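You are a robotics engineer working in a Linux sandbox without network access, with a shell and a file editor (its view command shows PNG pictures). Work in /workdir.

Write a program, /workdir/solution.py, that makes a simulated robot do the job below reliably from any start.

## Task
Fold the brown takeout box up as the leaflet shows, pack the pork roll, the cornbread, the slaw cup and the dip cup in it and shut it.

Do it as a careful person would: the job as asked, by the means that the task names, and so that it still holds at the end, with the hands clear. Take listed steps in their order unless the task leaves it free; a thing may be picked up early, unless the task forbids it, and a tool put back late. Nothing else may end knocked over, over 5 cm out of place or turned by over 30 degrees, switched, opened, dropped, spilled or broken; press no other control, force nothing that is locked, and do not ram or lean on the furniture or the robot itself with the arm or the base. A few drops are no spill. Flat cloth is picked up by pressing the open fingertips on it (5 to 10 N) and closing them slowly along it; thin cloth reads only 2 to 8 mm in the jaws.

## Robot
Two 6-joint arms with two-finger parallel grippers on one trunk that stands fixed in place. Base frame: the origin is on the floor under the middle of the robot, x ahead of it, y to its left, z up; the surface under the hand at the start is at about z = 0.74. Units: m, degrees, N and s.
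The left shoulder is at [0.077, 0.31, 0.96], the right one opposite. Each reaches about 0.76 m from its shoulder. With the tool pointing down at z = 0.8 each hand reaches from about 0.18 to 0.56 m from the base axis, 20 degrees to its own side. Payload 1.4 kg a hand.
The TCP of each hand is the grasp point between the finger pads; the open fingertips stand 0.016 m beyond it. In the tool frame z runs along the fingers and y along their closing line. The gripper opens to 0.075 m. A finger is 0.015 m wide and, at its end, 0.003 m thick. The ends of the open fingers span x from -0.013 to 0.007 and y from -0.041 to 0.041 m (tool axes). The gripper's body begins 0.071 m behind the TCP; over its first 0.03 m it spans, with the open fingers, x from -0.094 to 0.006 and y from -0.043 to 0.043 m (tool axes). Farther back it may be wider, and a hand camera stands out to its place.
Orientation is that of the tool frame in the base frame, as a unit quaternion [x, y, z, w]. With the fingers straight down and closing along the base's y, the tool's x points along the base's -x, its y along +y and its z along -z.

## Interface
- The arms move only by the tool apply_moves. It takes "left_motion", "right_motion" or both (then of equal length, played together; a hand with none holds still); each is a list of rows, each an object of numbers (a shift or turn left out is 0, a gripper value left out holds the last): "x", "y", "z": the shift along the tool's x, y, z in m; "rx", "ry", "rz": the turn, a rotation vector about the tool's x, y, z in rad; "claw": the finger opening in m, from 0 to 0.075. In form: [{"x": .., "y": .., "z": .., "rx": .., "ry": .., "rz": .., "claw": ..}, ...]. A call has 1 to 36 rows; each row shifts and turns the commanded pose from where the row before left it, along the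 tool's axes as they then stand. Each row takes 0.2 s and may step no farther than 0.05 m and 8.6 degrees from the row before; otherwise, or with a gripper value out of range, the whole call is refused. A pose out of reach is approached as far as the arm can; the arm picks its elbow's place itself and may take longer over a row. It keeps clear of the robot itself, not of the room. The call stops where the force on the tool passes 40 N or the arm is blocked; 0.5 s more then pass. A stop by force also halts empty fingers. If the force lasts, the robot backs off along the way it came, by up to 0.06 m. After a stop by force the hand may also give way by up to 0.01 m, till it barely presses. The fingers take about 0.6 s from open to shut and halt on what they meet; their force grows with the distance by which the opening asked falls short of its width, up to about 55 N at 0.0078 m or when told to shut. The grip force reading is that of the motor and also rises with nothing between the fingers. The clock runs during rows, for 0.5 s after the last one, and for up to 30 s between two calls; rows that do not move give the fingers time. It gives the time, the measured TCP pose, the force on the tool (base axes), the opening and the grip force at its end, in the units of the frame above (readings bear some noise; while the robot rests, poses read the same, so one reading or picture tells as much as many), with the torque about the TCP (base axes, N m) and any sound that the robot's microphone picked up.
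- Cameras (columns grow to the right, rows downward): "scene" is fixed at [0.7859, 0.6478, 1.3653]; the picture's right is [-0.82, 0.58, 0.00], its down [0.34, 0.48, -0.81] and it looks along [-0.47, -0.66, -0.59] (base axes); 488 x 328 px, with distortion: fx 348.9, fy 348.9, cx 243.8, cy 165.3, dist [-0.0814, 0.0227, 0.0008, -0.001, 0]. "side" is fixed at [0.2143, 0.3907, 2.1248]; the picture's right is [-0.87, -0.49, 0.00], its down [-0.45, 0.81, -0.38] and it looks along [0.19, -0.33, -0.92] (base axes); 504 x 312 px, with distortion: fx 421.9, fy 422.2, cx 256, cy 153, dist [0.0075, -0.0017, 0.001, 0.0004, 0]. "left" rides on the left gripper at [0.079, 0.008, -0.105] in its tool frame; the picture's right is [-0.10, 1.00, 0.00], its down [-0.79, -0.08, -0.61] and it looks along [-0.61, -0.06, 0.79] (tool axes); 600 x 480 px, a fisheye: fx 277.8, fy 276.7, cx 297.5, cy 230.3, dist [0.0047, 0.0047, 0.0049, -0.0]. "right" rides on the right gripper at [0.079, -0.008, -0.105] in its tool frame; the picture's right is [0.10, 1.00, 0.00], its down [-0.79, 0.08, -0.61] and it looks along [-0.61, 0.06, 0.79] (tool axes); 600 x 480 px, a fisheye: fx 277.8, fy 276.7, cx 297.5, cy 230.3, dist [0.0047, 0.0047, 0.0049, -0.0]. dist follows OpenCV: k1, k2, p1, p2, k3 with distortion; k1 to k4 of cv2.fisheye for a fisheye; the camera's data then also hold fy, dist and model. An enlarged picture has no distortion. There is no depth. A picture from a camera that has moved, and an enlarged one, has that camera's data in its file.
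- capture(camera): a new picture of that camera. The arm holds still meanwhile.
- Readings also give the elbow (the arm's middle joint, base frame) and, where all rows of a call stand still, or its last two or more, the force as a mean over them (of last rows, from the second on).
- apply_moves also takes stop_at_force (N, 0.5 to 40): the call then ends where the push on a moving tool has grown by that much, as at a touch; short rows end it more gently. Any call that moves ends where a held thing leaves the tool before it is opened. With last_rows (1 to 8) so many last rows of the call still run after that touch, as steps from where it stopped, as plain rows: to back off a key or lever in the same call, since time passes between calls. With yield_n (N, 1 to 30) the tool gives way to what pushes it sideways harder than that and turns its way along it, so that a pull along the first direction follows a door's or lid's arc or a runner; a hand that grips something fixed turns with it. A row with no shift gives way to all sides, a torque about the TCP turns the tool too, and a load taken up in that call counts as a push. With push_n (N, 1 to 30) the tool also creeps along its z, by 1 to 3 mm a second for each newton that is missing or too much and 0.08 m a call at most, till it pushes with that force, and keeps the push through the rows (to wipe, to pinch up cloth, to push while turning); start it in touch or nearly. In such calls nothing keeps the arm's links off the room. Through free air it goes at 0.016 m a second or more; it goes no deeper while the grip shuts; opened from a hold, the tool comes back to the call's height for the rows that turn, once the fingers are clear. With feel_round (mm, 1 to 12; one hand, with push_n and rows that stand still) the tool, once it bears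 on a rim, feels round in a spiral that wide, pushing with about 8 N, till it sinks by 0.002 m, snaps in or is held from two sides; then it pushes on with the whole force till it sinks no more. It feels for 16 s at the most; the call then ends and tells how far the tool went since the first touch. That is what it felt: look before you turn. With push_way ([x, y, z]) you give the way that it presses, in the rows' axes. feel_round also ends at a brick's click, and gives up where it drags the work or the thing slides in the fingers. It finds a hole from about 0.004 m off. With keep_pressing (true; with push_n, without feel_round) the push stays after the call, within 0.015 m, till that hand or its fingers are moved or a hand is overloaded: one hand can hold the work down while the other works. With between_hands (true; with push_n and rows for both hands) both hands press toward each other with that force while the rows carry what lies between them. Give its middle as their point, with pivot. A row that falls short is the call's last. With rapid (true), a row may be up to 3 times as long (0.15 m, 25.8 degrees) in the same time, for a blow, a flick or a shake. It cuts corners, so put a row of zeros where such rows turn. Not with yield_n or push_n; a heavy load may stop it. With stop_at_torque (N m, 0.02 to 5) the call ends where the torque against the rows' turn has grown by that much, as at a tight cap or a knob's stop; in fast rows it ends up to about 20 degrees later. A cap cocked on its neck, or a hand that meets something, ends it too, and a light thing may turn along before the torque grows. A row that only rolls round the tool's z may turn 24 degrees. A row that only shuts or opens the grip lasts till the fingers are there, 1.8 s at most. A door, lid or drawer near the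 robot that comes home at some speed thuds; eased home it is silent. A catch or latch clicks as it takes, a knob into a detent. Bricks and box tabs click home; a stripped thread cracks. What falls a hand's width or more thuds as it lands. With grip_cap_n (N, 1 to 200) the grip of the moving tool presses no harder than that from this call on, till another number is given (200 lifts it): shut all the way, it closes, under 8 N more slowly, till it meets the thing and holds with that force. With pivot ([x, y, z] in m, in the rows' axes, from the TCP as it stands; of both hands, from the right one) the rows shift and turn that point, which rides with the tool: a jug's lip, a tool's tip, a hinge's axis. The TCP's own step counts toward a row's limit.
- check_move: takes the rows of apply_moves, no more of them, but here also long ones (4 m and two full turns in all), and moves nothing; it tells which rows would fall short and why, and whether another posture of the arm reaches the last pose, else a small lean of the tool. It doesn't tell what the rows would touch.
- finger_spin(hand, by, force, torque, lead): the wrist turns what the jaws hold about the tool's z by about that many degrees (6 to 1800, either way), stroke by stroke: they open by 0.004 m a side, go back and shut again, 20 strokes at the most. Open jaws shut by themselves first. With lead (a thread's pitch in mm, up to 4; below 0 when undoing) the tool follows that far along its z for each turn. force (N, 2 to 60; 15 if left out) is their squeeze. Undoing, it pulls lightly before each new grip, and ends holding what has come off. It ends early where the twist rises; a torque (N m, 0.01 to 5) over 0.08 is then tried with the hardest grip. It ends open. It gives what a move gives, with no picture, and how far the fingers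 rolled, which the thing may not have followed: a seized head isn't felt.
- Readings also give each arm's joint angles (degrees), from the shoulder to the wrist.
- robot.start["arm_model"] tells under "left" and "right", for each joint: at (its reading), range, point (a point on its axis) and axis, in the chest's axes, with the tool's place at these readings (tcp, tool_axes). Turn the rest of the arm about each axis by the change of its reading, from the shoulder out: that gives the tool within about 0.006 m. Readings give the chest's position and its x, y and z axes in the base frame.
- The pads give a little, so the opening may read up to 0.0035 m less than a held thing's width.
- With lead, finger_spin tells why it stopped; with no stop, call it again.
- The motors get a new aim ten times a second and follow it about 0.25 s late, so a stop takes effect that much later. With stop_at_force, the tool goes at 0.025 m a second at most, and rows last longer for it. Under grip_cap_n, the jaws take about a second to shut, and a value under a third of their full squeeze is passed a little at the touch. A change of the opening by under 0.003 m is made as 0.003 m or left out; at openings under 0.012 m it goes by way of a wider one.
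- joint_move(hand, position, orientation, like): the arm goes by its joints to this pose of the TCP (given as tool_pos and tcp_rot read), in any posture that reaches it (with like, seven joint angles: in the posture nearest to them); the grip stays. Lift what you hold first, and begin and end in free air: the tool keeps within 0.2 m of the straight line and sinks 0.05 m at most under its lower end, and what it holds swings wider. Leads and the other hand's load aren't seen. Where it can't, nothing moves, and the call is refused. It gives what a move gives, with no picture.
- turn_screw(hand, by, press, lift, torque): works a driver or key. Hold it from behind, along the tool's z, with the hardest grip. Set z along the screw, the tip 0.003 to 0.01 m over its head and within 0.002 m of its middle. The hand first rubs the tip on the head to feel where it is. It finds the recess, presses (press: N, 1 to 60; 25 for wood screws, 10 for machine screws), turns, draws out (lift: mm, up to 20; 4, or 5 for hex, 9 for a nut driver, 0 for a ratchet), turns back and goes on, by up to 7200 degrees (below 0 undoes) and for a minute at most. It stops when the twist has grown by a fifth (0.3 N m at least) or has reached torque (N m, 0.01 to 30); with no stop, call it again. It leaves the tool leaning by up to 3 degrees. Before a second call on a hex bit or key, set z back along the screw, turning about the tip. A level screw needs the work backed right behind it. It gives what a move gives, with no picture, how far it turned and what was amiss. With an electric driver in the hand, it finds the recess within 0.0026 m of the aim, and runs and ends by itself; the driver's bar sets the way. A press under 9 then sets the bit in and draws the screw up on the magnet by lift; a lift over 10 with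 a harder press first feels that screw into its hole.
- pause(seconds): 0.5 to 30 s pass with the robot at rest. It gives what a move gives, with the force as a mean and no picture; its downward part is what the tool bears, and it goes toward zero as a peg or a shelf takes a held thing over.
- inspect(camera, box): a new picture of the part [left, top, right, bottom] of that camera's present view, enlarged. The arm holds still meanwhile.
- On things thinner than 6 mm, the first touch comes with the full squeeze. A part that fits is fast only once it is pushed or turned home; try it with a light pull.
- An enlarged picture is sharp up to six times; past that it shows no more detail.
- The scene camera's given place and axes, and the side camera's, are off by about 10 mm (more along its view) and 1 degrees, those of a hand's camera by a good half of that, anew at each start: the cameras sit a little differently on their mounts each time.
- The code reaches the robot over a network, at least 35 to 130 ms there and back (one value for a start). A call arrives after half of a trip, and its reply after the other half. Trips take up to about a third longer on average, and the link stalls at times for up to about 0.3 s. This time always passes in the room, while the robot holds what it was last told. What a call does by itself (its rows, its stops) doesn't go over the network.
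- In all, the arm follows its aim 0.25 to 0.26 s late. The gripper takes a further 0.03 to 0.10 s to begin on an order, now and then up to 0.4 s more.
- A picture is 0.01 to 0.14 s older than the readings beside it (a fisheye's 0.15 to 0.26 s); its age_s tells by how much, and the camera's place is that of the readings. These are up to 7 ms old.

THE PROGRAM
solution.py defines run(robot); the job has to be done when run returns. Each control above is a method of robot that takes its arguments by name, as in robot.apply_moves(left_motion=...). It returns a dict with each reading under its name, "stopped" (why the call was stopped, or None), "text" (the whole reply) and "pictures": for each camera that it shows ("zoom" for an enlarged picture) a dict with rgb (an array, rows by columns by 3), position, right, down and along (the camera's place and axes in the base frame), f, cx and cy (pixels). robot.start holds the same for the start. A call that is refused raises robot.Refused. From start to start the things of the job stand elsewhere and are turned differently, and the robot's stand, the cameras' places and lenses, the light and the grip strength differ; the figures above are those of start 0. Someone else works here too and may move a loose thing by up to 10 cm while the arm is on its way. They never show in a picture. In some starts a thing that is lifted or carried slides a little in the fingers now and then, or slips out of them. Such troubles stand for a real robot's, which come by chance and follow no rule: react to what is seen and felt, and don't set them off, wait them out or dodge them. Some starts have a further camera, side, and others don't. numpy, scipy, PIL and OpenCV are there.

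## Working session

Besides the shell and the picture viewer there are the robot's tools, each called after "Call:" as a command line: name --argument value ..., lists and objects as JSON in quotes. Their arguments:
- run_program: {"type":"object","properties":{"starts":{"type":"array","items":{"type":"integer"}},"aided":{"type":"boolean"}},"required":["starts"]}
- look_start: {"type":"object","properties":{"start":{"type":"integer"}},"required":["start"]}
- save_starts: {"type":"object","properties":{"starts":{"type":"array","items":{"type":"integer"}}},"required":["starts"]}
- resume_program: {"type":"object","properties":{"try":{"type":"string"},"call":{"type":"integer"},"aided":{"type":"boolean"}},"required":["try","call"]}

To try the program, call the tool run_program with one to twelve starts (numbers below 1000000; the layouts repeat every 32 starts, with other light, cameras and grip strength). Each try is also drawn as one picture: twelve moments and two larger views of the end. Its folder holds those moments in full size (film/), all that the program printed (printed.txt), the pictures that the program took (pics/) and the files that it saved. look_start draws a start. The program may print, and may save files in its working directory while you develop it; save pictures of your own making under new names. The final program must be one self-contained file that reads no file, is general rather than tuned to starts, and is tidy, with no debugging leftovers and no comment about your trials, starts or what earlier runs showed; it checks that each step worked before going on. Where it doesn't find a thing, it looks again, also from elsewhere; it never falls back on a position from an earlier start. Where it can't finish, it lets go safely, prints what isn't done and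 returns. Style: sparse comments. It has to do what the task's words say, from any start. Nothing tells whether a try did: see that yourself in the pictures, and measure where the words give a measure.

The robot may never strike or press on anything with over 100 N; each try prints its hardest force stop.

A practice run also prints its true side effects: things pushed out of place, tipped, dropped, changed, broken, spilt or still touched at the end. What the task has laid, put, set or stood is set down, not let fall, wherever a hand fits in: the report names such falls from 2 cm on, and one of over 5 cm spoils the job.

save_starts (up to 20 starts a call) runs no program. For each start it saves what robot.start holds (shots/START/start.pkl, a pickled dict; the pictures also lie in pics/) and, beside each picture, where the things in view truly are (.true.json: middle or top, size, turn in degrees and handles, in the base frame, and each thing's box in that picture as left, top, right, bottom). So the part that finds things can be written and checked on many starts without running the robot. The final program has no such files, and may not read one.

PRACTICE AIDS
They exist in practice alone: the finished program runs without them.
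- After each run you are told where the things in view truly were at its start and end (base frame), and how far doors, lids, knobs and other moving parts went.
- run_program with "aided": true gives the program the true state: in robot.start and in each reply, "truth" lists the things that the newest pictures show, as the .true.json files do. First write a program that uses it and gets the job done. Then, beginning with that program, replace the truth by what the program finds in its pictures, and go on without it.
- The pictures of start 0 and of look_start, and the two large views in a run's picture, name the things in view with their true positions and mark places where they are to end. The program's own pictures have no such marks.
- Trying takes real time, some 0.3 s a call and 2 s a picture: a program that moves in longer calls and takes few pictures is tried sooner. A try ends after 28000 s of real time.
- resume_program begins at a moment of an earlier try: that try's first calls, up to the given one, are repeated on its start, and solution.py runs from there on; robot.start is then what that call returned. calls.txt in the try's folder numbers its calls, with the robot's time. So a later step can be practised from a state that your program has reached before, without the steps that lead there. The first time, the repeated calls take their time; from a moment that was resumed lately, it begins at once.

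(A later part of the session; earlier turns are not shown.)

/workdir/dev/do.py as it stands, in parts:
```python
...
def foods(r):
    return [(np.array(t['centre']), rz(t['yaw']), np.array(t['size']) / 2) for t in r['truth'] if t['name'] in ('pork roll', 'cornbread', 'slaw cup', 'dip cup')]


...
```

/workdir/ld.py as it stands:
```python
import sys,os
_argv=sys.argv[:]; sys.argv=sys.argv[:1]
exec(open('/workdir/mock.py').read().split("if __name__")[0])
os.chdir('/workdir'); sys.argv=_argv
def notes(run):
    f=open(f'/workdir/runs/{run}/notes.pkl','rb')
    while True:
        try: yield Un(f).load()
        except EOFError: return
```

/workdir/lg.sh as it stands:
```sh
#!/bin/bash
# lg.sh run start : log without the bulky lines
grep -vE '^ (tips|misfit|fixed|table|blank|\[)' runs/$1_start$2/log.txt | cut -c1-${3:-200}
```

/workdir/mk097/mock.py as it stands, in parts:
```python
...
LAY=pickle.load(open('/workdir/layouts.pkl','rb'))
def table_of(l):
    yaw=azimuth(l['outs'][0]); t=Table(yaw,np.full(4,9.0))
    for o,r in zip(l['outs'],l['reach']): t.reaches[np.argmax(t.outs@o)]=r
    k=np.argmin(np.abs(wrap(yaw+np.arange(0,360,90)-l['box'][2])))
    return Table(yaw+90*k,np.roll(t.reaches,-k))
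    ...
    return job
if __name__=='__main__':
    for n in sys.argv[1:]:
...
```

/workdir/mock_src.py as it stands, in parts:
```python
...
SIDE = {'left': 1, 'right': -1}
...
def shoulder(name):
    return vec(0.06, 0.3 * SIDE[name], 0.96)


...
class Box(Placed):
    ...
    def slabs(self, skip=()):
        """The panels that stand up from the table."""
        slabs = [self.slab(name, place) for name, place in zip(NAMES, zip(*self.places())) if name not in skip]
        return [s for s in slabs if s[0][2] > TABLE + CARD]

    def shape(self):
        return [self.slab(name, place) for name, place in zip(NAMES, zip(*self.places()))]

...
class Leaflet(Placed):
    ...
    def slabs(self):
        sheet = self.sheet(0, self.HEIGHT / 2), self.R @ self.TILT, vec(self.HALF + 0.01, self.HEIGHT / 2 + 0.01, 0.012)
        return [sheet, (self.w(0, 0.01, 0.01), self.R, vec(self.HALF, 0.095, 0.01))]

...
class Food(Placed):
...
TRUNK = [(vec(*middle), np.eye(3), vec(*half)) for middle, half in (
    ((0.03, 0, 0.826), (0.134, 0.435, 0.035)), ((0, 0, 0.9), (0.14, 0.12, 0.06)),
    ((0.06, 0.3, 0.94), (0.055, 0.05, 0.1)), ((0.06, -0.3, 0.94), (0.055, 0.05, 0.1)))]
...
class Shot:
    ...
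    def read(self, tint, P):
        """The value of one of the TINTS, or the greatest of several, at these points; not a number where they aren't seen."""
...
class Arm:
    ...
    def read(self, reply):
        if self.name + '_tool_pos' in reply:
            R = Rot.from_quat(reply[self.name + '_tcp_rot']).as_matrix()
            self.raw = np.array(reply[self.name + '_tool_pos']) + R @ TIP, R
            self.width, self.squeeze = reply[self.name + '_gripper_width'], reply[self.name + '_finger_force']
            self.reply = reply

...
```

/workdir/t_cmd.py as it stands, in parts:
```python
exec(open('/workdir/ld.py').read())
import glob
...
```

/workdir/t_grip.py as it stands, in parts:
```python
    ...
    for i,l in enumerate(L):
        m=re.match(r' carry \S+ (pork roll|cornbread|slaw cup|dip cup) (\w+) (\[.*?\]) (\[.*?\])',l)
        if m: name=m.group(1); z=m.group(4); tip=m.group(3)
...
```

```bash
cd /workdir && cat > t_lay.py <<'EOF'
exec(open('/workdir/ld.py').read())
from PIL import Image
def draw(box,leaflet,table,foods,title='',extra=(),S=380):
    im=np.full((int(1.3*S),int(1.5*S),3),255,np.uint8)
    def px(P): P=np.atleast_2d(P); return np.int32(np.c_[(0.75-P[:,1])*S,(1.15-P[:,0])*S])
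    def slab(s,col,th=1):
        m,R,h=s; C=m+np.array([(i,j,k) for i in(-1,1) for j in(-1,1) for k in(-1,1)])*h@R.T
        cv2.polylines(im,[cv2.convexHull(px(C))],True,col,th)
    o,r=table.outs,np.minimum(table.reaches,2)
    cv2.polylines(im,[px([o[i]*r[i]+o[(i+1)%4]*r[(i+1)%4] for i in range(4)])],True,(0,0,0),2)
    for s in TRUNK: slab(s,(120,120,120))
    for s in leaflet.slabs(): slab(s,(0,0,255))
    for s in extra: slab(s,(255,150,255))
    for s in box.shape(): slab(s,(160,100,30))
    for f in foods.values():
        for s in f.slabs(): slab(s,{'pork roll':(90,90,90),'cornbread':(220,180,0),'slaw cup':(0,180,0),'dip cup':(220,0,0)}[f.name],2)
    for n in SIDE: cv2.circle(im,tuple(px(shoulder(n))[0]),int(0.5*S),(200,200,200),1)
    cv2.putText(im,title,(5,20),0,0.6,(0,0,0),2)
    return im
if __name__=='__main__':
    ims=[]
    for n in map(int,sys.argv[1:]):
        l=LAY[n]; ims.append(draw(Box(*l['box']),Leaflet(*l['leaflet']),table_of(l),{k:Food(k,*v) for k,v in l['foods'].items()},str(n)))
    while len(ims)%3: ims.append(ims[0]*0)
    Image.fromarray(np.vstack([np.hstack(ims[i:i+3]) for i in range(0,len(ims),3)])).save('m.png')
EOF
python3 t_lay.py 27 10 11 20 23 2; cat mock_a.txt mock_b.txt | cut -c1-260
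```

```text
0 ok t 789 calls 509 cpu 112 near far H61 ffe nfe S:pork H100 fbe nbe H122 inner top H172 S:corn pack fw H152 nw flap H126 back H20 shut
Trouble at the step "far": the hands can't move the box
Trouble at the step "far": the hands can't move the box
Trouble at the step "far": the hands can't move the box
Trouble at the step "far": the hands can't move the box
Trouble at the step "far": the hands can't move the box
Trouble at the step "far": the hands can't move the box
Trouble at the step "far": the hands can't move the box
Trouble at the step "far": the hands can't move the box
Trouble at the step "far": the hands can't move the box
Trouble at the step "far": the hands can't move the box
Trouble at the step "far": the hands can't move the box
Trouble at the step "far": the hands can't move the box
Trouble at the step "far": the hands can't move the box
Trouble at the step "far": the hands can't move the box
Trouble at the step "far": the hands can't move the box
Trouble at the step "far": the hands can't move the box
2 FAILED the step "far" does not succeed t 122 calls 72 cpu 154 near S:corn D142 D79 !FAR !FAR !FAR !FAR !FAR !FAR !FAR !FAR !FAR !FAR !FAR !FAR !FAR !FAR !FAR !FAR
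3 ok t 788 calls 515 cpu 97 S:dip  D104 near far H38 ffe nfe H120 fbe nbe H165 inner top H206 S:slaw pack fw H160 nw flap H141 back H20 shut
4 ok t 802 calls 512 cpu 144 D67 near H30 far ffe nfe fbe H72 nbe H100 inner top S:corn S:dip  pack H200 fw H117 nw flap H120 back H28 shut
6 ok t 774 calls 496 cpu 115 D110 near H105 far ffe nfe H102 fbe nbe H122 inner top H198 S:slaw pack fw nw flap H72 back H0 shut
7 ok t 858 calls 535 cpu 163 S:slaw S:dip  D89 near far H55 ffe nfe H82 fbe H72 nbe H102 inner top H189 S:pork pack fw H161 nw flap H146 back H100 shut
8 ok t 832 calls 534 cpu 194 S:corn D79 near S:pork H46 far H82 ffe nfe H82 fbe nbe H100 inner top S:slaw S:dip  pack H228 fw nw H134 flap back H28 shut
9 ok t 788 calls 491 cpu 159 D242 near H138 far H122 ffe H342 nfe H20 fbe H28 nbe inner top pack fw H63 nw flap H45 back shut
11 ok t 812 calls 517 cpu 129 S:pork S:dip  D87 near far H132 ffe nfe H134 fbe nbe H141 inner top S:corn pack H233 fw nw flap H126 back H45 shut
12 ok t 817 calls 517 cpu 140 S:corn S:dip  D163 near far H105 ffe nfe H141 fbe nbe H122 inner top S:slaw pack H256 fw nw flap H144 back H45 shut
13 ok t 808 calls 513 cpu 112 D100 near H55 far H122 ffe H190 nfe fbe H60 nbe S:corn H89 inner top H140 pack fw H89 nw flap H45 back shut
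14 ok t 904 calls 558 cpu 183 S:pork S:corn S:slaw S:dip  D266 D40 near H141 far ffe nfe fbe H144 nbe H152 inner top S:corn S:slaw pack H224 fw nw flap H126 back H45 shut
15 ok t 863 calls 554 cpu 133 S:corn S:slaw D155 near H38 far H28 ffe nfe H20 fbe H45 nbe H120 inner top H128 S:pork S:dip  pack fw H181 nw flap H141 back H89 shut
Trouble at the step "pack": there is no room for the pork roll
Trouble at the step "pack": there is no room for the pork roll
Trouble at the step "pack": there is no room for the pork roll
Trouble at the step "pack": there is no room for the pork roll
16 ok t 841 calls 544 cpu 147 D149 near H28 far H63 ffe nfe H156 fbe nbe H278 inner top H286 S:pork !PACK S:pork !PACK H45 S:pork !PACK H45 S:pork !PACK H57 S:pork S:corn pack fw H102 nw flap H122 back H63 shut
18 ok t 905 calls 545 cpu 300 D73 near H43 far S:corn H20 H120 ffe H180 nfe fbe H40 nbe H72 inner H171 top S:pork pack H126 fw H122 nw flap H141 back shut
19 ok t 789 calls 502 cpu 156 S:pork D238 near H147 far H60 ffe H204 nfe fbe H20 nbe inner top H146 pack fw H89 nw flap H45 back shut
Trouble at the step "pack": there is no room for the cornbread
Trouble at the step "pack": there is no room for the cornbread
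Trouble at the step "pack": there is no room for the cornbread
Trouble at the step "pack": there is no room for the cornbread
Trouble at the step "pack": there is no room for the cornbread
Trouble at the step "pack": there is no room for the cornbread
20 FAILED the step "pack" does not succeed t 490 calls 308 cpu 55 D72 near far H40 ffe nfe H134 fbe nbe H189 inner top H206 S:corn !PACK S:corn !PACK H57 S:corn !PACK H28 S:corn !PACK H85 S:corn !PACK H57 S:corn !PACK
21 ok t 846 calls 542 cpu 152 D45 near S:dip  H71 far S:pork S:corn H240 ffe H45 nfe S:slaw H102 fbe H108 nbe inner top pack H28 fw H102 nw flap back H72 shut
22 ok t 840 calls 535 cpu 130 S:pork S:corn S:dip  D156 near H27 far H45 ffe nfe H89 fbe H57 nbe H82 inner top pack H256 fw nw flap H156 back H45 shut
23 ok t 791 calls 511 cpu 128 S:slaw D70 near H39 far ffe H45 nfe fbe H72 nbe H100 inner top H146 pack H134 fw H89 nw flap H40 back shut
24 ok t 814 calls 538 cpu 204 S:pork S:slaw S:dip  D150 near far H69 ffe H89 nfe fbe nbe H122 inner top H156 S:corn pack fw H141 nw flap H122 back H40 shut
25 ok t 813 calls 527 cpu 155 S:pork S:slaw D60 near H39 far ffe nfe H108 fbe nbe H172 inner top H206 S:corn pack fw H160 nw flap H141 back H20 shut
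26 ok t 868 calls 522 cpu 151 S:slaw D131 near H71 far H122 ffe H165 nfe fbe H28 nbe S:corn H102 inner top pack H141 fw H57 nw flap H45 back shut
27 ok t 853 calls 555 cpu 111 S:pork S:dip  D44 near H44 far ffe nfe H89 fbe S:corn H100 nbe S:dip  H184 inner top H144 S:corn pack fw H85 nw flap H57 back H45 shut
28 ok t 858 calls 530 cpu 127 S:pork S:dip  D182 near H45 far H40 ffe nfe fbe S:slaw H82 nbe H120 inner top pack H234 fw nw flap H140 back H45 shut
29 ok t 802 calls 525 cpu 108 S:corn S:slaw S:dip  D192 near far H36 ffe nfe H102 fbe nbe H126 inner top H144 pack fw H160 nw flap H141 back H89 shut
30 ok t 830 calls 512 cpu 208 near H48 far H140 ffe S:corn H221 nfe H28 fbe H60 nbe H72 inner H228 top pack fw H161 nw flap H100 back shut
31 ok t 866 calls 551 cpu 166 S:corn S:slaw S:dip  D244 D31 near H156 far H63 ffe nfe H156 fbe nbe H171 inner top H184 S:pork pack fw H126 nw flap H122 back H40 shut
1 ok t 813 calls 521 cpu 135 S:dip  D192 near H28 far H102 ffe nfe H85 fbe nbe H102 inner top H156 S:slaw pack fw H45 nw flap H57 back H0 shut
```

View /workdir/m.png

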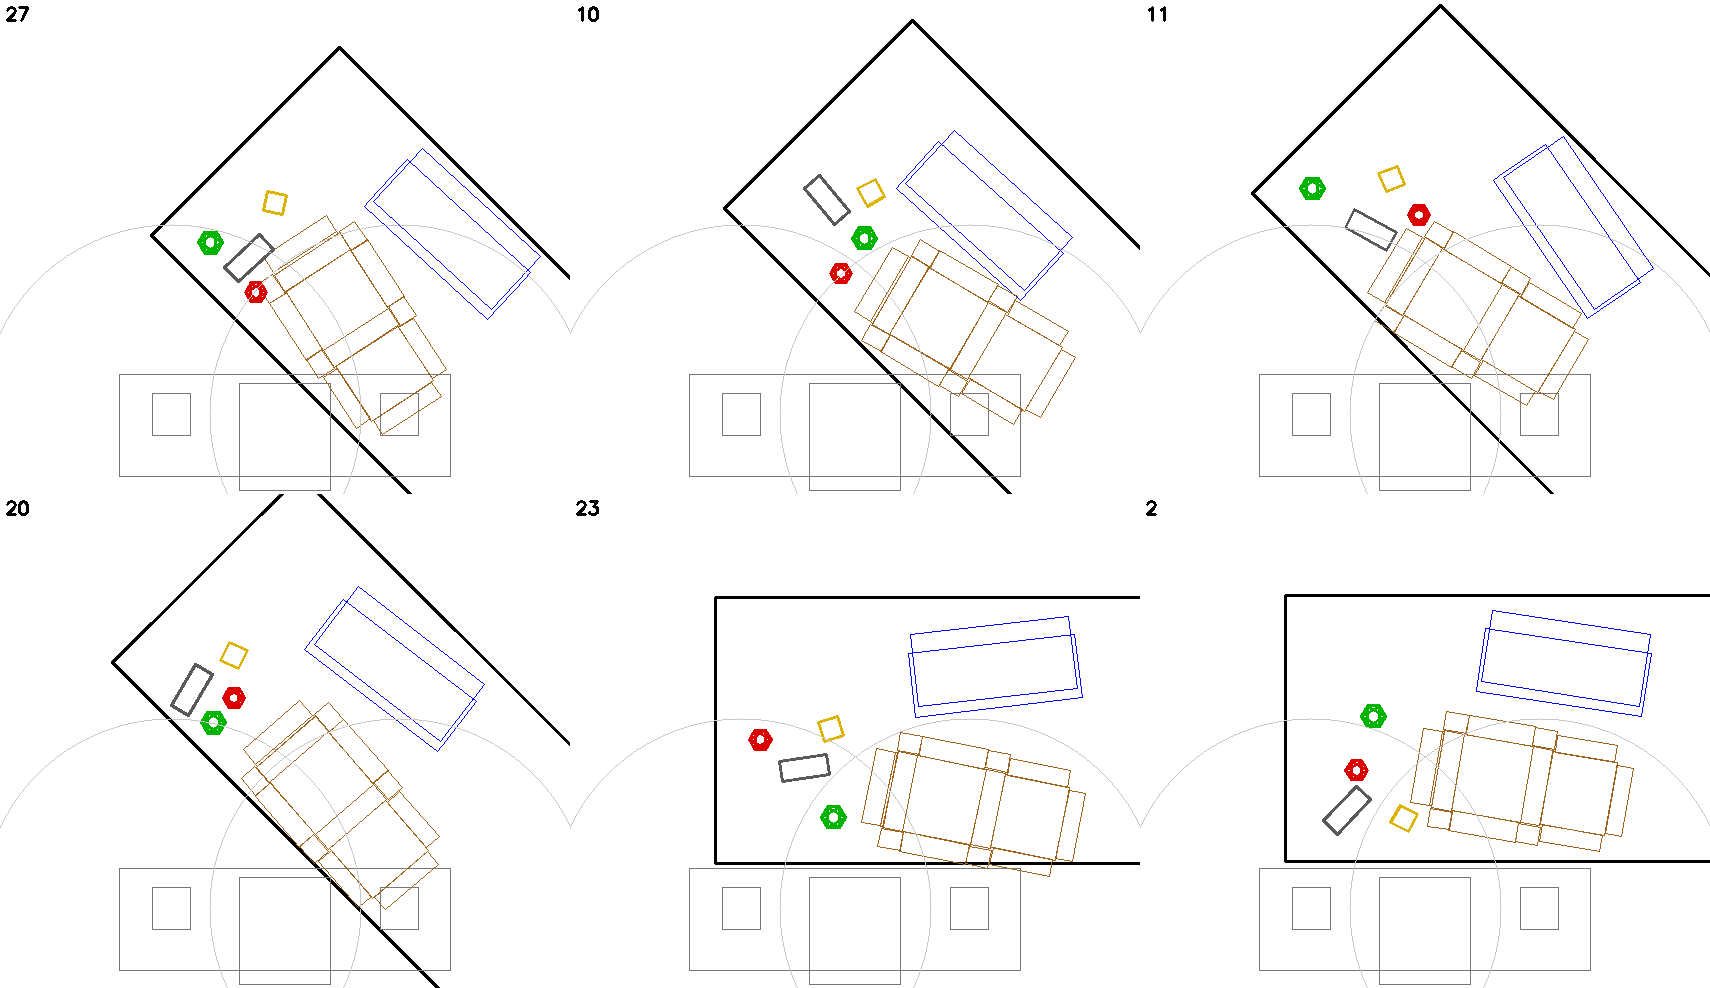

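```bash
cd /workdir && for s in 2 8 11 14 18 22 23 24 26 27 30 4; do d=runs/097_start$s; a=$(ls -tr --time-style=+%T -l $d/ck_* 2>/dev/null| head -1 | awk '{print $6}'); b=$(ls -l --time-style=+%T $d/log.txt | awk '{print $6}'); echo $s $(stat -c %y $d/solution.py | cut -c12-19) $a $b $(ls $d/pics/*.png | wc -l) $(tail -1 $d/log.txt | cut -c1-50); done; nproc; ./lg.sh 097 11 | awk '/== near /{p=1} /== far front/{p=0} p' | grep -vE "fit|glance|FOOD|seen|LOOK" | head -100 | cut -c1-150
```

```text
2 12:13:13 12:16:35 13:15:49 232 END call 1097 t 1603.2 cpu 292 mem 175 front=90 to
8 12:13:55 12:17:10 13:05:35 202 END call 937 t 1380.0 cpu 259 mem 174 front=58 top
11 12:13:57 12:16:59 13:01:10 246 END call 923 t 1275.2 cpu 254 mem 174 front=44 top
14 12:13:54 12:17:06 13:01:49 230 END call 869 t 1254.8 cpu 272 mem 175 front=52 top
18 12:13:59 12:16:56 13:14:36 229 END call 1060 t 1604.0 cpu 334 mem 175 front=59 to
22 12:14:46 12:17:39 13:22:56 274 END call 1166 t 1594.9 cpu 561 mem 174 front=90 to
23 12:13:12 12:16:19 12:54:33 177 END call 505 t 677.9 cpu 469 mem 175 front=-0 top=
24 12:14:44 12:16:36 16 END call 39 t 57.9 cpu 5 mem 165 front=-0 top=-0 i
26 12:13:13 12:16:09 13:06:32 233 END call 973 t 1404.7 cpu 246 mem 175 front=52 top
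27 12:14:49 12:17:48 13:20:00 278 END call 1233 t 1809.7 cpu 339 mem 182 front=90 to
30 12:14:48 12:17:48 13:06:41 210 END call 972 t 1434.9 cpu 263 mem 175 front=52 top
4 12:13:12 12:16:34 13:06:58 237 END call 999 t 1361.5 cpu 273 mem 174 front=52 top
2
== near (try 1) call 65 t 92 cpu 11 [363. -69.6 149.4]
 try near [470. 10. 149.4] cost 14.03 merit 0.79
 carry 0.41 cornbread left [2.7 -1. 23.4] [0.7 -0.3 -0.7] [560. 285. 24.3] -0
 shut 47.0 3.5 [1.9 -0.4 0.2] <682 85 758 -160 t4>
 leg 43.0 8.3 [1.6 0.4 -5.1] <683 82 763 -160 t18>
 leg 42.7 4.9 [-0.2 0.4 -3.8] <566 274 763 -156 t18>
 down 39.800000000000004 [14.7 -0.9 9.5] <581 277 760 -157 t12>
 carry 0.85 dip cup left [3.6 0. 11.5] [0.6 0. -0.8] [650. 210. 0.] 15
 shut 49.2 6.8 [2.9 0.1 2.5] <585 18 756 61 t0>
 leg 49.2 6.9 [-2.2 3.4 -13.5] <579 21 759 61 t2>
 leg 49.2 6.6 [-0.3 -0. -2. ] <649 203 772 76 t0>
 down 49.2 [2.6 0.2 1.9] <652 202 756 76 t0>
 carry 0.33 pork roll right [3. -0.9 23.8] [0.7 -0.2 -0.6] [695. -75. 62.2] 0
 shut 49.7 2.7 [1.2 0.7 -0.1] <548 143 760 64 t4>
 !! 113 apply_moves stopped in row 2 (right hand): the held thing left the tool; the commanded pose is now the measured one
PRINT Trouble at the step "near": the right arm was held up (stopped in row 2 (right hand): the held thing left the tool; the commanded pose is now th
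 !! 115 joint_move 
== near (try 1) call 132 t 178 cpu 21 [363.1 -69.2 149.4]
 try near [430. -30. 149.4] cost 12.73 merit 0.80
 carry 0.34 pork roll right [3. -0.9 23.8] [0.7 -0.2 -0.6] [695. -60. 61.4] 0
 shut 47.0 3.6 [3.3 5.4 4.3] <569 139 760 63 t6>
 !! 143 apply_moves stopped in row 2 (right hand): the held thing left the tool; the commanded pose is now the measured one
PRINT Trouble at the step "near": the right arm was held up (stopped in row 2 (right hand): the held thing left the tool; the commanded pose is now th
 !! 146 joint_move 
== near (try 1) call 156 t 207 cpu 28 [363.1 -69.4 149.4]
 try near [370. -70. 149.4] cost 14.04 merit 0.77
 carry 0.68 pork roll left [-0.7 -1.1 14.5] [-0.1 -0.2 -1. ] [530. 180. 151.4] 90
 shut 44.4 5.5 [5.6 -2.9 7.3] <581 133 760 61 t3>
 leg 43.7 4.3 [5.9 -4.3 2.2] <583 131 822 62 t11>
 leg 43.7 4.1 [6.6 -3.7 6.1] <537 172 772 151 t10>
 down 43.9 [10.3 0.4 11.9] <539 175 760 151 t4>
 nip 1.00 near right top 40 [0. 0. -1.] [0. 1. 0.]
 183 press A (-14.0 0.2) B (62.6 -2.5) phi -2.0 w 74.6 sq 0.0 F 10 <361 -73 149> near=0
 184 close A (-11.2 -0.0) B (55.5 -2.5) phi -2.1 w 64.8 sq 5.2 F 13 <359 -72 149> near=0
 185 load A (-11.8 -0.8) B (52.8 -3.6) phi -2.5 w 62.6 sq 16.6 F 22 <360 -72 149> near=0
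 186 r5 A (-11.8 -0.9) B (52.3 5.0) phi 5.3 w 62.4 sq 13.9 F 22 <360 -72 149> near=10
 187 r10 A (-12.3 -0.8) B (50.5 11.2) phi 10.8 w 61.9 sq 12.0 F 23 <360 -72 149> near=17
 188 r16 A (-12.5 -1.0) B (48.3 16.8) phi 16.3 w 61.4 sq 9.0 F 22 <360 -72 149> near=23
 189 r22 A (-11.4 -0.8) B (38.6 19.0) phi 21.6 w 51.8 sq 0.1 F 21 <362 -74 149> near=9
 pair 0.79 near left z [-0.2 0.6 -0.8] x [0.3 -0.7 -0.6] pin [-40. 0.] [0.5 -0.2 -0.9]
 pin right [-0.2 -0.5 -3.3]
 207 near 7 err [-1 -1 -1] pin [3 0] <362 -74 149> near=9 nfe=-0
 208 near 20 err [-25 3 10] pin [3 0] <362 -74 149> near=7 nfe=-0
PRINT Trouble at the step "near": the fingers have slipped over the edge of the near panel
== near (try 2) call 221 t 290 cpu 38 [362.6 -69.1 149.4]
 try near [370. -70. 149.4] cost 12.90 merit 0.75
 nip 1.00 near right top 40 [0. 0. -1.] [0. 1. 0.]
 229 press A (-12.3 -0.2) B (64.2 -2.9) phi -2.0 w 74.6 sq 0.0 F 9 <361 -73 149> near=7
 230 close A (-8.8 -0.5) B (55.3 -2.6) phi -1.8 w 62.2 sq 11.1 F 14 <359 -71 150> near=8
 231 load A (-10.8 -1.2) B (53.0 -3.8) phi -2.3 w 61.9 sq 10.4 F 22 <359 -71 150> near=8
 232 r5 A (-10.9 -1.1) B (52.2 4.6) phi 5.1 w 61.4 sq 16.7 F 23 <359 -71 150> near=17
 233 r10 A (-11.1 -1.2) B (50.8 10.4) phi 10.7 w 61.0 sq 12.7 F 24 <359 -71 150> near=24
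 234 r16 A (-11.5 -1.4) B (48.3 16.0) phi 16.2 w 60.2 sq 9.0 F 24 <359 -71 150> near=31
 235 r22 A (-9.8 -1.5) B (42.4 20.5) phi 22.8 w 54.7 sq 7.7 F 23 <362 -73 149> near=34
 pair 0.73 near left z [-0. 0.5 -0.9] x [0.4 -0.8 -0.5] pin [-40. -0.] [0.6 -0.3 -0.8]
 pin right [3.8 0.1 -3.9]
 255 near 12 err [-5 3 -1] pin [2 0] <364 -75 149> near=13 nfe=-0
 256 near 25 err [0 2 -3] pin [2 0] <364 -75 149> near=19 nfe=-0
 257 near 38 err [-1 3 -1] pin [1 0] <364 -75 149> near=14 nfe=-0
 258 near 51 err [-12 4 5] pin [1 0] <364 -75 149> near=14 nfe=-0
 259 near 51 err [-5 1 3] pin [1 0] <364 -75 149> near=14 nfe=-0
 260 near 67 err [0 1 2] pin [1 0] <364 -75 149> near=14 nfe=-0
 261 near 84 err [-3 0 1] pin [1 0] <364 -75 149> near=14 nfe=-0
 262 near 102 err [-1 0 -1] pin [1 0] <364 -75 149> near=14 nfe=-0
 263 near 119 err [2 -1 -2] pin [1 0] <364 -75 149> near=14 nfe=-0
 264 near 136 err [5 -1 -4] pin [1 0] <364 -75 149> near=14 nfe=-0
 crease short -22.8 a 153.8 sunk 0.0 [1.5 0. 6.4] <362 -74 149> near=14
 crease short -31.8 a 175.5 sunk 21.7 [-4. 0. 11.2] <362 -74 149> near=14
 held <362 -74 149> near=14
== near (try 3) call 276 t 368 cpu 53 [362.4 -69.6 149.4]
 try near [510. 30. 149.4] cost 13.59 merit 0.63
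 carry 0.77 dip cup left [1.9 -3.3 12.5] [0.4 -0.6 -0.7] [680. 390. 0.] 30
 shut 49.2 9.4 [4.6 2.1 4. ] <655 205 756 75 t0>
 leg 49.2 8.7 [0.4 2.1 -8.4] <651 205 763 75 t2>
 leg 49.2 9.9 [4.6 0.2 8.9] <684 384 781 104 t1>
 down 49.2 [3.3 2.2 3.6] <683 386 756 105 t0>
PRINT Trouble at the step "near": there is no room for the pork roll
== near (try 3) call 306 t 413 cpu 68 [362.4 -69.5 149.4]
 try near [470. 10. 149.4] cost 13.61 merit 0.80
 carry 0.40 pork roll left [2.4 0.6 17.4] [0.6 0.1 -0.8] [680. 195. -29.7] -0
 shut 44.900000000000006 3.4 [3.6 -1.1 0.5] <540 176 762 151 t8>
 leg 44.900000000000006 4.0 [-0.1 -0.2 -6.1] <536 177 773 152 t10>
 leg 44.900000000000006 3.2 [6.8 -3.2 7.5] <685 185 788 150 t10>
 down 44.900000000000006 [7.2 -2.1 6.1] <686 188 766 150 t11>
 haul -inf None 1 [362.4 -69.5 149.4] [470. 10. 149.4]
 drag 1.00 right
 left [-1.3 2.8 1.4] <446 -5 148> near=14
 try near [470. 10. 148.] cost 13.26 merit 0.80
 haul -inf None 1 [447.8 -0.4 148. ] [470. 10. 148.]
 drag 1.00 right
 left [-0.5 0.5 2. ] <465 5 148> near=14
 try near [470. 10. 148.1] cost 13.25 merit 0.80
 nip 0.87 near right top 40 [0. -0.1 -1. ] [0. 1. -0.1]
 366 press A (-12.1 -0.9) B (64.5 -1.0) phi -0.1 w 74.6 sq 0.1 F 13 <465 5 148> near=14
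 367 close A (-10.0 -1.5) B (52.7 -1.6) phi -0.1 w 60.7 sq 5.6 F 13 <464 6 148> near=15
 368 load A (-11.5 -2.2) B (50.0 -2.4) phi -0.2 w 59.5 sq 9.4 F 23 <465 6 148> near=16
 369 r5 A (-11.2 -2.8) B (48.8 3.2) phi 5.7 w 58.3 sq 12.6 F 24 <465 6 148> near=23
 370 r10 A (-11.7 -2.7) B (47.0 8.7) phi 11.0 w 57.8 sq 9.8 F 23 <465 6 148> near=29
 371 r16 A (-10.2 -2.5) B (44.0 14.2) phi 17.2 w 54.7 sq 9.4 F 23 <466 5 148> near=36
 372 r22 A (-9.6 -2.6) B (39.4 17.9) phi 22.8 w 51.1 sq 5.5 F 22 <468 3 148> near=40
```

```bash
cd /workdir && cat t_cmd.py; python3 t_cmd.py 097_start11 2>&1 | head -12; grep " left 0 " runs/097_start11/settle.txt | awk '$1<330' | cut -c1-90 | head -24; sed -n 110,118p runs/097_start11/calls.txt | cut -c1-200; ./lg.sh 097 14 | awk '/== top/{p=1} p' | grep -vE "fit|glance|FOOD|seen" | sed -n 1,75p | cut -c1-190
```

```text
exec(open('/workdir/ld.py').read())
import glob
TAP=Tap(Mock(1))
for run in sys.argv[1:]:
    _print(run)
    for f in sorted(glob.glob(f'/workdir/runs/{run}/ck_*.pkl'),key=lambda f:int(f.split('_')[-1][:-4])):
        job=load_job(f); o=[f.split('_')[-1][:-4]]
        for a in job.arms:
            o.append('%s %s %.1f%s'%(a.name[0],np.round((a.raw[0]-a.cmd[0])*1000).astype(int),np.degrees(norm(logm(a.raw[1]@a.cmd[1].T))),'*'*a.adrift))
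        _print('  ',*o)
097_start11
   65 r [-4 -3  1] 0.4 l [-2 -2  0] 0.6
   132 r [-2 -4  2] 0.9 l [4 0 6] 1.0
   156 r [ 2  0 -2] 0.8 l [7 2 0] 1.4
   221 r [ 2 -1 -1] 0.5 l [ 3 -4 -5] 1.3
   276 r [-1 -1 -4] 1.2 l [ 3 -2 -5] 1.3
   306 r [-2 -1 -4] 0.9 l [10 -3  0] 0.8
   420 r [ 1  1 -3] 0.8 l [ 6 -1 -4] 2.1
   513 r [ 4 -1 -1] 0.7 l [ 7 -2 -8] 2.0
   551 r [ 1 -2 -3] 1.2 l [11 -5 -7] 2.1
   586 r [-1  0 -3] 0.8 l [  4  -1 -10] 2.3
   627 r [ 6 -7  3] 4.6 l [-1  0 -6] 0.6
68 left 0 [-1.4 -3.2  3.5] [0.27, 0.6, -0.47, 0.07, 0.11, -0.02] [-1.  1.  1. -1.  1. -1.]
73 left 0 [-2.3  0.1 -2.5] [0.08, 0.2, -0.87, 0.45, -0.07, -0.05] [ 0.9  1.   1.  -1.  -0.
78 left 0 [-0.2  0.4 -3.8] [-0.05, -0.64, 0.56, -0.57, 0.01, -0.04] [ 1.  1.  1. -1. -1.  
81 left 0 [4.8 1.4 9.4] [-0.19, 0.97, -0.19, 0.86, 0.07, -0.09] [ 1.  1.  1. -1.  1.  1.] 
87 left 0 [ 0.  -2.3  4.4] [0.21, 0.53, -0.21, 0.2, -0.05, -0.16] [-1.   1.   1.  -1.   1.
92 left 0 [-1.3  2.3 -1.8] [-0.13, 0.01, -0.26, -0.18, 0.01, 0.03] [ 0.9  1.   1.  -1.   0
97 left 0 [-0.3 -0.  -2. ] [0.01, -0.24, 0.06, 0.07, 0.06, -0.2] [ 1.  1. -1.  1. -1.  1.]
99 left 0 [ 1.2 -1.2 -0.9] [-0.01, -0.15, 0.01, 0.44, 0.26, 0.29] [ 1.  1.  1. -1. -1. -1.
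158 left 0 [6.6 2.9 3.5] [-0.2, -1.52, 3.61, -1.97, -0.97, -0.28] [-1.   1.   1.  -1.   1.
164 left 0 [ 7.3 -0.8  6.8] [-0.1, -0.05, 1.46, -0.12, -0.24, 0.08] [-1.   1.   1.  -1.  -
169 left 0 [ 6.6 -3.7  6.1] [0.14, -0.02, 1.5, -0.11, 0.05, -0.06] [ 1.  1. -1.  1.  1. -1
172 left 0 [ 7.9 -2.5 10.7] [-0.04, 0.73, 1.15, -0.06, 0.01, 0.19] [ 1.  1.  1. -1.  1. -1
203 left 0 [ 6.6  3.9 -2.2] [-1.0, -0.56, 0.94, -1.45, -0.46, -0.87] [-1.  1. -1. -1.  1. 
251 left 0 [ 6.5  3.  -2.3] [-0.9, -0.81, 0.92, -0.85, -0.47, -0.71] [-1.  1.  1. -1.  1. 
278 left 0 [6.7 5.  6.7] [-0.2, -1.26, 4.34, -2.98, -1.0, -0.5] [ 1.  1.  1. -1. -1. -1.] 
284 left 0 [4.2 0.6 7.1] [-0.13, 0.33, 0.61, -0.0, 0.24, 0.07] [ 1.  1.  1. -1. -1.  1.] [
289 left 0 [4.6 0.2 8.9] [0.09, 0.46, 0.61, 0.1, -0.03, 0.19] [ 1.  1.  1. -1.  1. -1.] [0
292 left 0 [1.4 1.2 2.6] [-0.09, -0.08, 0.72, -0.48, 0.07, -0.17] [ 1.  1.  1. -1.  1.  1.
308 left 0 [5.3 4.4 2.2] [-0.19, -0.51, 1.44, -0.94, -1.23, -0.18] [ 0.9  1.   1.  -1.   1
314 left 0 [-1.8  2.7 -0.7] [-0.23, 0.19, -0.4, -0.06, 0.02, -0.23] [-1.  1.  1. -1.  1. -
319 left 0 [ 6.8 -3.2  7.5] [0.16, -1.0, 3.27, -1.24, -0.05, 0.37] [ 1.  1. -1.  1. -1.  1
322 left 0 [ 9.2 -0.7 13.3] [-0.1, 0.23, 1.68, 0.07, 0.04, -0.05] [ 1.  1.  1. -1. -1.  1.
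110 157.7 s apply_moves
111 158.9 s apply_moves
112 161.6 s apply_moves
113 163.5 s apply_moves
114 165.2 s apply_moves
115 166.1 s joint_move
116 169.1 s apply_moves
117 170.1 s pause
118 170.2 s inspect
== top (try 1) call 542 t 835 cpu 162 [327.4 -50.4 143. ]
 straighten 1.00 near
 wall near 2.5 24.5 <321 -52 143> front=46 top=13 inner=11 near=80 nbe=82 nfe=88 far=80 fbe=91 ffe=88
 left [1.1 -1.1 0.2] <323 -54 143> front=46 top=13 inner=11 near=92 nbe=82 nfe=88 far=80 fbe=91 ffe=88
 LOOK 563 True err [-1.1 -0.3 0.4] front=46/46 inner=24/24 near=90/? nbe=84/82 nfe=91/88 far=81/? fbe=90/91 ffe=80/? 
 straighten 1.00 far
 wall far 2.5 22.4 <323 -54 143> front=46 top=13 inner=11 near=90 nbe=82 nfe=88 far=80 fbe=91 ffe=88
 left [-1.2 -1.4 -0.4] <320 -53 144 t1> front=46 top=13 inner=11 near=90 nbe=82 nfe=88 far=92 fbe=91 ffe=88
 LOOK 582 True err [-1.2 0.4 -0.3] front=46/45 inner=24/24 near=90/? nbe=84/82 nfe=91/88 far=90/? fbe=90/91 ffe=80/? 
== top (try 2) call 582 t 891 cpu 168 [326.2 -50.1 143.7]
 pair 0.97 top left z [-0.1 -0. -1. ] x [1. 0. -0.1] pin [-0. 60.] [0.4 -0.3 -0.9]
 pin right [2.2 -3.9 -1.1]
 597 inner 59 2 25 err [2 2 -3] pin [0 -1] <320 -53 144> front=59 top=13 inner=12 near=90 nfe=88 far=89 ffe=88
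 598 inner 75 4 26 err [1 2 -4] pin [0 -1] <320 -53 144> front=76 top=13 inner=12 near=90 nfe=89 far=89 ffe=89
 599 inner 90 6 27 err [1 2 -2] pin [1 -2] <320 -53 144> front=90 top=16 inner=12 near=90 nfe=90 far=89 ffe=90
 600 inner 90 53 0 err [2 -6 0] pin [0 -1] <320 -53 144> front=90 top=25 inner=18 near=90 nfe=90 far=89 ffe=90
 601 inner 90 71 0 err [2 -15 1] pin [0 0] <320 -53 144> front=90 top=22 inner=15 near=90 nfe=90 far=89 ffe=90
 602 inner 90 90 0 err [3 -21 5] pin [0 0] <320 -53 144> front=90 top=18 inner=12 near=90 nfe=90 far=89 ffe=90
 603 inner 90 90 0 err [3 -21 4] pin [0 0] <320 -53 144> front=90 top=18 inner=12 near=90 nfe=90 far=89 ffe=90
 604 inner 90 90 0 err [3 -21 4] pin [0 0] <320 -53 144> front=90 top=18 inner=12 near=90 nfe=90 far=89 ffe=90
 605 inner 90 90 0 err [3 -21 3] pin [-1 0] <320 -53 144> front=90 top=18 inner=12 near=90 nfe=90 far=89 ffe=90
 606 inner 90 90 17 err [3 -25 11] pin [-1 0] <320 -53 144> front=90 top=19 inner=12 near=90 nfe=90 far=89 ffe=90
 607 inner 90 90 17 err [3 -24 10] pin [-1 0] <320 -53 144> front=90 top=20 inner=12 near=90 nfe=90 far=89 ffe=90
 608 inner 90 90 17 err [3 -24 9] pin [-1 0] <320 -53 144> front=90 top=20 inner=12 near=90 nfe=90 far=89 ffe=90
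 609 inner 90 90 17 err [5 -25 5] pin [-1 0] <320 -53 144> front=90 top=20 inner=12 near=90 nfe=90 far=89 ffe=90
 610 inner 90 90 35 err [6 -28 17] pin [-1 0] <320 -53 144> front=90 top=21 inner=12 near=90 nfe=90 far=89 ffe=90
 611 inner 90 90 35 err [6 -28 17] pin [-1 0] <320 -53 144> front=90 top=21 inner=12 near=90 nfe=90 far=89 ffe=90
 612 inner 90 90 35 err [6 -28 17] pin [-1 0] <320 -54 144> front=90 top=21 inner=12 near=90 nfe=90 far=89 ffe=90
 613 inner 90 90 35 err [6 -28 17] pin [-1 0] <320 -54 144> front=90 top=21 inner=12 near=90 nfe=90 far=89 ffe=90
 614 inner 90 90 47 err [5 -28 29] pin [-1 0] <320 -54 144> front=90 top=22 inner=12 near=90 nfe=90 far=89 ffe=90
PRINT Trouble at the step "top": the inner panel is stuck
 LOOK 623 True err [-1.1 -0.4 -0.3] front=51/? inner=26/24 near=90/89 nbe=84/82 nfe=91/88 far=89/89 fbe=90/90 ffe=80/? 
== top (try 2) call 627 t 946 cpu 178 [297.4 -86. 144.7]
 try top [430. 50. 143.3] cost 2.43 merit 0.93
 haul 0.99 right 1 [297.4 -86. 144.7] [430. 50. 143.3]
 wall far 2.5 24.1 <292 -88 145> front=51 top=13 inner=11 near=89 nbe=82 nfe=88 far=89 fbe=90 ffe=88
 left [-0.9 0.9 -0.8] <424 46 143> front=51 top=13 inner=11 near=89 nbe=82 nfe=88 far=88 fbe=90 ffe=88
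 LOOK 646 True err [-0.5 0.3 0.5] front=51/? top=13/? inner=12/11 near=90/89 nbe=84/? nfe=91/88 far=88/88 fbe=90/90 ffe=80/? 
== top (try 3) call 646 t 980 cpu 185 [430. 48.8 143.5]
 pair 0.93 top left z [-0.4 0. -0.9] x [0.9 -0. -0.4] pin [0. 60.] [0.4 -0.3 -0.9]
 pin right [2.6 -1.4 -1.5]
 658 inner 63 15 13 err [2 4 -5] pin [1 0] <424 46 143> front=63 top=13 inner=11 near=89 nfe=88 far=88 ffe=88
 659 inner 76 17 14 err [2 3 -4] pin [1 -1] <424 46 143> front=78 top=13 inner=11 near=89 nfe=89 far=88 ffe=88
 660 inner 90 19 15 err [3 1 -3] pin [1 -1] <424 46 143> front=90 top=14 inner=11 near=89 nfe=90 far=88 ffe=90
 661 inner 90 53 0 err [5 -11 -4] pin [1 -1] <424 46 143> front=90 top=18 inner=13 near=89 nfe=90 far=88 ffe=90
 662 inner 90 71 0 err [6 -15 -1] pin [0 0] <424 46 143> front=90 top=16 inner=12 near=89 nfe=90 far=88 ffe=90
 663 inner 90 90 0 err [7 -18 5] pin [0 0] <424 46 143> front=90 top=16 inner=12 near=89 nfe=90 far=88 ffe=90
 664 inner 90 90 0 err [7 -18 4] pin [-1 0] <424 46 143> front=90 top=16 inner=12 near=89 nfe=90 far=88 ffe=90
 665 inner 90 90 0 err [6 -18 4] pin [0 0] <424 46 143> front=90 top=16 inner=12 near=89 nfe=90 far=88 ffe=90
 666 inner 90 90 0 err [6 -18 4] pin [0 0] <424 46 143> front=90 top=16 inner=12 near=89 nfe=90 far=88 ffe=90
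 667 inner 90 90 17 err [7 -22 11] pin [-1 0] <424 46 143> front=90 top=17 inner=12 near=89 nfe=90 far=88 ffe=90
 668 inner 90 90 17 err [6 -22 10] pin [0 0] <424 46 143> front=90 top=17 inner=12 near=89 nfe=90 far=88 ffe=90
 669 inner 90 90 17 err [8 -21 6] pin [0 0] <424 46 143> front=90 top=17 inner=12 near=89 nfe=90 far=88 ffe=90
 670 inner 90 90 17 err [8 -21 6] pin [0 0] <424 46 143> front=90 top=18 inner=12 near=89 nfe=90 far=88 ffe=90
 !! 671 apply_moves stopped in row 2 (left hand): the force on the tool passed its limit at 41 N (the readings are from after the stop); the commanded pose is now the measured one
PRINT Trouble at the step "top": the left arm was held up (stopped in row 2 (left hand): the force on the tool passed its limit at 41 N (the readings are from after the stop); the commanded 
 !! 674 joint_move 
 !! 676 joint_move 
 LOOK 682 True err [0. 1.6 -0.2] front=53/? inner=24/24 near=89/89 nbe=84/? nfe=91/88 far=88/88 fbe=90/90 ffe=80/? 
== top (try 3) call 686 t 1023 cpu 196 [393.5 7.1 147.8]
 try top [430. 50. 143.3] cost 2.42 merit 0.93
 haul 1.00 left 1 [393.5 7.1 147.8] [430. 50. 143.3]
 wall near 2.5 23.7 <384 5 148> front=51 top=13 inner=11 near=90 nbe=82 nfe=88 fbe=90 ffe=88
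 left [0.1 -0.4 0. ] <423 46 143 t1> front=51 top=13 inner=11 near=89 nbe=82 nfe=88 fbe=90 ffe=88
 LOOK 704 True err [0.7 1.4 0. ] front=52/51 top=12/? inner=12/12 near=90/89 nbe=84/? nfe=91/88 far=89/? fbe=90/90 ffe=80/? 
== top (try 4) call 704 t 1058 cpu 201 [430.2 49.9 143. ]
 pair 0.93 top left z [-0.4 0. -0.9] x [0.9 -0. -0.4] pin [0. 60.] [0.4 -0.3 -0.9]
 pin right [1.4 -1.3 -1.6]
 716 inner 63 14 13 err [4 3 -7] pin [0 -1] <423 46 143> front=63 top=13 inner=12 near=89 nfe=88 far=88 ffe=88
 717 inner 77 16 14 err [3 4 -4] pin [0 -1] <423 46 143> front=80 top=13 inner=12 near=89 nfe=89 far=88 ffe=89
 718 inner 90 18 15 err [3 1 -3] pin [0 -1] <423 46 143> front=90 top=14 inner=12 near=89 nfe=90 far=88 ffe=90
 719 inner 90 53 0 err [5 -13 -7] pin [0 -1] <423 46 143> front=90 top=16 inner=12 near=89 nfe=90 far=88 ffe=90
 720 inner 90 71 0 err [6 -16 -1] pin [-1 0] <423 46 143> front=90 top=15 inner=12 near=89 nfe=90 far=88 ffe=90
 721 inner 90 90 0 err [6 -19 5] pin [-1 0] <423 46 143> front=90 top=15 inner=12 near=89 nfe=90 far=88 ffe=90
 722 inner 90 90 0 err [5 -19 5] pin [0 0] <423 46 143> front=90 top=15 inner=12 near=89 nfe=90 far=88 ffe=90
```

```bash
cd /workdir && ./lg.sh 097 14 | awk '/== top/{p=1} p' | grep -vE "fit|glance|FOOD|seen" | sed -n 76,100p | cut -c1-170; sed -n 730,752p runs/097_start14/calls.txt | tr '\n' ';'; echo; ./lg.sh 097 2 | awk '/== top \(try 2/{p=1} /== pack/{p=0} p' | grep -vE "fit|glance|FOOD|seen" | cut -c1-170 | head -48
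```

```text
 723 inner 90 90 0 err [6 -19 4] pin [0 0] <423 46 143> front=90 top=15 inner=12 near=89 nfe=90 far=88 ffe=90
 724 inner 90 90 0 err [6 -19 4] pin [-1 0] <423 46 143> front=90 top=15 inner=12 near=89 nfe=90 far=88 ffe=90
 725 inner 90 90 17 err [6 -22 11] pin [-1 0] <423 46 143> front=90 top=16 inner=12 near=89 nfe=90 far=88 ffe=90
 726 inner 90 90 17 err [5 -22 11] pin [-1 0] <423 46 143> front=90 top=17 inner=12 near=89 nfe=90 far=88 ffe=90
 727 inner 90 90 17 err [5 -22 9] pin [-1 0] <423 46 143> front=90 top=17 inner=12 near=89 nfe=90 far=88 ffe=90
 728 inner 90 90 17 err [7 -21 6] pin [-1 0] <423 46 143> front=90 top=18 inner=12 near=89 nfe=90 far=88 ffe=90
 729 inner 90 90 35 err [8 -24 17] pin [-1 0] <423 46 143> front=90 top=19 inner=12 near=89 nfe=90 far=88 ffe=90
 730 inner 90 90 35 err [7 -27 26] pin [0 -3] <402 15 144> front=68 top=15 inner=13 near=89 nfe=88 far=88 ffe=88
 731 inner 90 90 35 err [5 -29 26] pin [0 -3] <400 10 144> front=66 top=15 inner=13 near=89 nfe=88 far=88 ffe=88
 732 inner 90 90 35 err [8 -32 23] pin [0 -1] <397 5 144> front=63 top=14 inner=13 near=89 nfe=88 far=88 ffe=88
 733 inner 90 90 47 err [6 -31 29] pin [0 -1] <397 5 144> front=64 top=15 inner=13 near=89 nfe=88 far=88 ffe=88
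 734 inner 90 90 47 err [5 -31 29] pin [0 -1] <397 5 144> front=64 top=15 inner=13 near=89 nfe=88 far=88 ffe=88
 735 inner 90 90 47 err [6 -31 28] pin [0 -1] <396 5 144> front=65 top=15 inner=13 near=89 nfe=88 far=88 ffe=88
 736 inner 90 90 47 err [6 -31 28] pin [0 -1] <396 5 144> front=65 top=15 inner=13 near=89 nfe=88 far=88 ffe=88
 737 inner 90 90 54 err [1 -33 37] pin [0 -1] <396 5 144> front=65 top=15 inner=13 near=89 nfe=88 far=88 ffe=88
PRINT Trouble at the step "top": the inner panel is stuck
 LOOK 746 True err [1.7 2.5 0.3] front=53/? inner=24/24 near=89/? nbe=84/82 nfe=91/88 far=89/88 fbe=90/90 ffe=80/? 
== top (try 4) call 750 t 1107 cpu 210 [404.1 10. 144.3]
 try top [430. 50. 143.3] cost 2.42 merit 0.93
 haul 1.00 left 1 [404.1 10. 144.3] [430. 50. 143.3]
 off by [14.4 8.2 45.6] [-2. 2. 2. -2. -2. -1.] [-1. 1. 1. -1. -1. -1.]
PRINT Trouble at the step "top": something is in the way of the left hand
 LOOK 763 True err [1.9 3.2 0.3] front=53/? inner=23/? near=89/? nbe=84/82 nfe=91/88 far=89/88 fbe=90/90 ffe=80/88 
== top (try 4) call 767 t 1133 cpu 220 [404.4 10.7 144.3]
 try top [430. 50. 143.3] cost 2.42 merit 0.93
730 1090.7 s apply_moves;731 1091.7 s apply_moves;732 1092.8 s apply_moves;733 1093.9 s apply_moves;734 1094.9 s apply_moves;735 1096.0 s apply_moves;736 1097.1 s apply_moves;737 1098.1 s apply_moves;738 1100.0 s apply_moves;739 1101.8 s apply_moves;740 1104.0 s apply_moves;741 1106.3 s apply_moves;742 1107.4 s pause;743 1107.6 s inspect;744 1107.7 s inspect;745 1107.9 s capture;746 1108.1 s capture;747 1112.6 s inspect;748 1112.8 s inspect;749 1112.9 s capture;750 1113.1 s capture;751 1124.1 s apply_moves;752 1125.3 s pause;
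== top (try 2) call 600 t 932 cpu 214 [364.7 -142.7 181.3]
 pair 0.96 top left z [0. 0. -1.] x [1. 0. 0.] pin [0. 60.] [0.1 -0.5 -0.9]
 pin right [-1.1 -2. -1.2]
 614 inner 59 2 24 err [-3 3 1] pin [0 -1] <366 -144 181> front=62 top=6 inner=16 near=89 nfe=90 far=86 ffe=88
 615 inner 75 4 25 err [-2 3 -1] pin [0 -1] <366 -144 181> front=78 top=6 inner=16 near=89 nfe=90 far=86 ffe=88
 616 inner 90 6 26 err [-2 0 -1] pin [0 -1] <366 -144 181> front=90 top=8 inner=17 near=89 nfe=90 far=86 ffe=90
 617 inner 90 53 0 err [-1 -9 0] pin [0 -1] <366 -144 181> front=90 top=16 inner=26 near=89 nfe=90 far=86 ffe=91
 618 inner 90 71 0 err [-1 -14 5] pin [0 0] <366 -144 181> front=90 top=15 inner=26 near=89 nfe=90 far=86 ffe=91
 619 inner 90 71 0 err [-1 -12 4] pin [0 0] <366 -144 181> front=90 top=18 inner=28 near=89 nfe=90 far=86 ffe=91
 620 inner 90 71 0 err [-1 -6 -5] pin [0 0] <366 -144 181> front=90 top=58 inner=31 near=89 nfe=90 far=86 ffe=94
 621 inner 90 90 0 err [-1 -3 -9] pin [0 0] <366 -144 181> front=90 top=94 inner=28 near=90 nfe=90 far=90 ffe=92
 622 inner 90 90 0 err [1 0 -11] pin [0 0] <366 -144 181> front=90 top=96 inner=28 near=90 nfe=90 far=90 ffe=91
 623 inner 90 90 0 err [1 0 -6] pin [0 0] <366 -144 181> front=88 top=89 inner=24 near=90 nfe=90 far=89 ffe=90
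 624 inner 90 90 17 err [1 -4 -1] pin [0 0] <366 -144 181> front=89 top=92 inner=24 near=90 nfe=90 far=89 ffe=90
 625 inner 90 90 35 err [2 -1 5] pin [0 0] <366 -144 181> front=90 top=96 inner=27 near=90 nfe=90 far=90 ffe=91
 626 inner 90 90 35 err [1 2 0] pin [0 0] <366 -144 181> front=90 top=97 inner=31 near=90 nfe=90 far=90 ffe=91
 627 inner 90 90 47 err [0 2 9] pin [0 0] <366 -144 181> front=90 top=98 inner=32 near=90 nfe=90 far=90 ffe=90
 628 inner 90 90 47 err [-1 3 -3] pin [0 0] <366 -144 181> front=90 top=98 inner=41 near=90 nfe=90 far=90 ffe=90
 629 inner 90 90 54 err [0 2 1] pin [0 0] <366 -144 181> front=90 top=98 inner=47 near=90 nfe=90 far=90 ffe=90
 clamp 14 25.1 12.0 [-0.8 4.6 -2.4] 0 <366 -144 181> front=89 top=96 inner=64
 clamp 20 24.400000000000002 16.4 [-0.8 4.4 -2.4] 0 <366 -144 181> front=89 top=94 inner=67
 clamp 32 13.5 22.5 [-1.5 0.3 -1.7] 0 <367 -144 181> front=90 top=70 inner=103
 clamp 50 8.6 41.3 [-0.3 -1.9 -2.2] 0 <367 -144 181> front=90 top=70 inner=110
 push 1.00 8.6 40.4 [0.3 -1.5 -6.5] 0 <367 -144 181> front=90 top=70 inner=110 near=90 nbe=86 nfe=90 far=88 fbe=83 ffe=90
 eased 14.5 [-3.2 1.1 -0.9] <367 -144 181> front=90 top=70 inner=109
 clamp 10 9.2 10.3 [-2.6 -0.1 -0.8] 0 <367 -144 181> front=90 top=70 inner=110
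 !! 638 apply_moves heard: click, click
 push 1.00 9.2 10.8 [-0.9 -2.1 -14.4] 2 <367 -143 181> front=90 top=82 inner=98 near=90 nbe=86 nfe=90 far=89 fbe=83 ffe=90
 LOOK 648 True err [-0.2 0.9 -0.5] front=95/90 inner=163/179 near=90/? nbe=86/86 nfe=90/90 far=90/? fbe=83/83 ffe=90/? 
```

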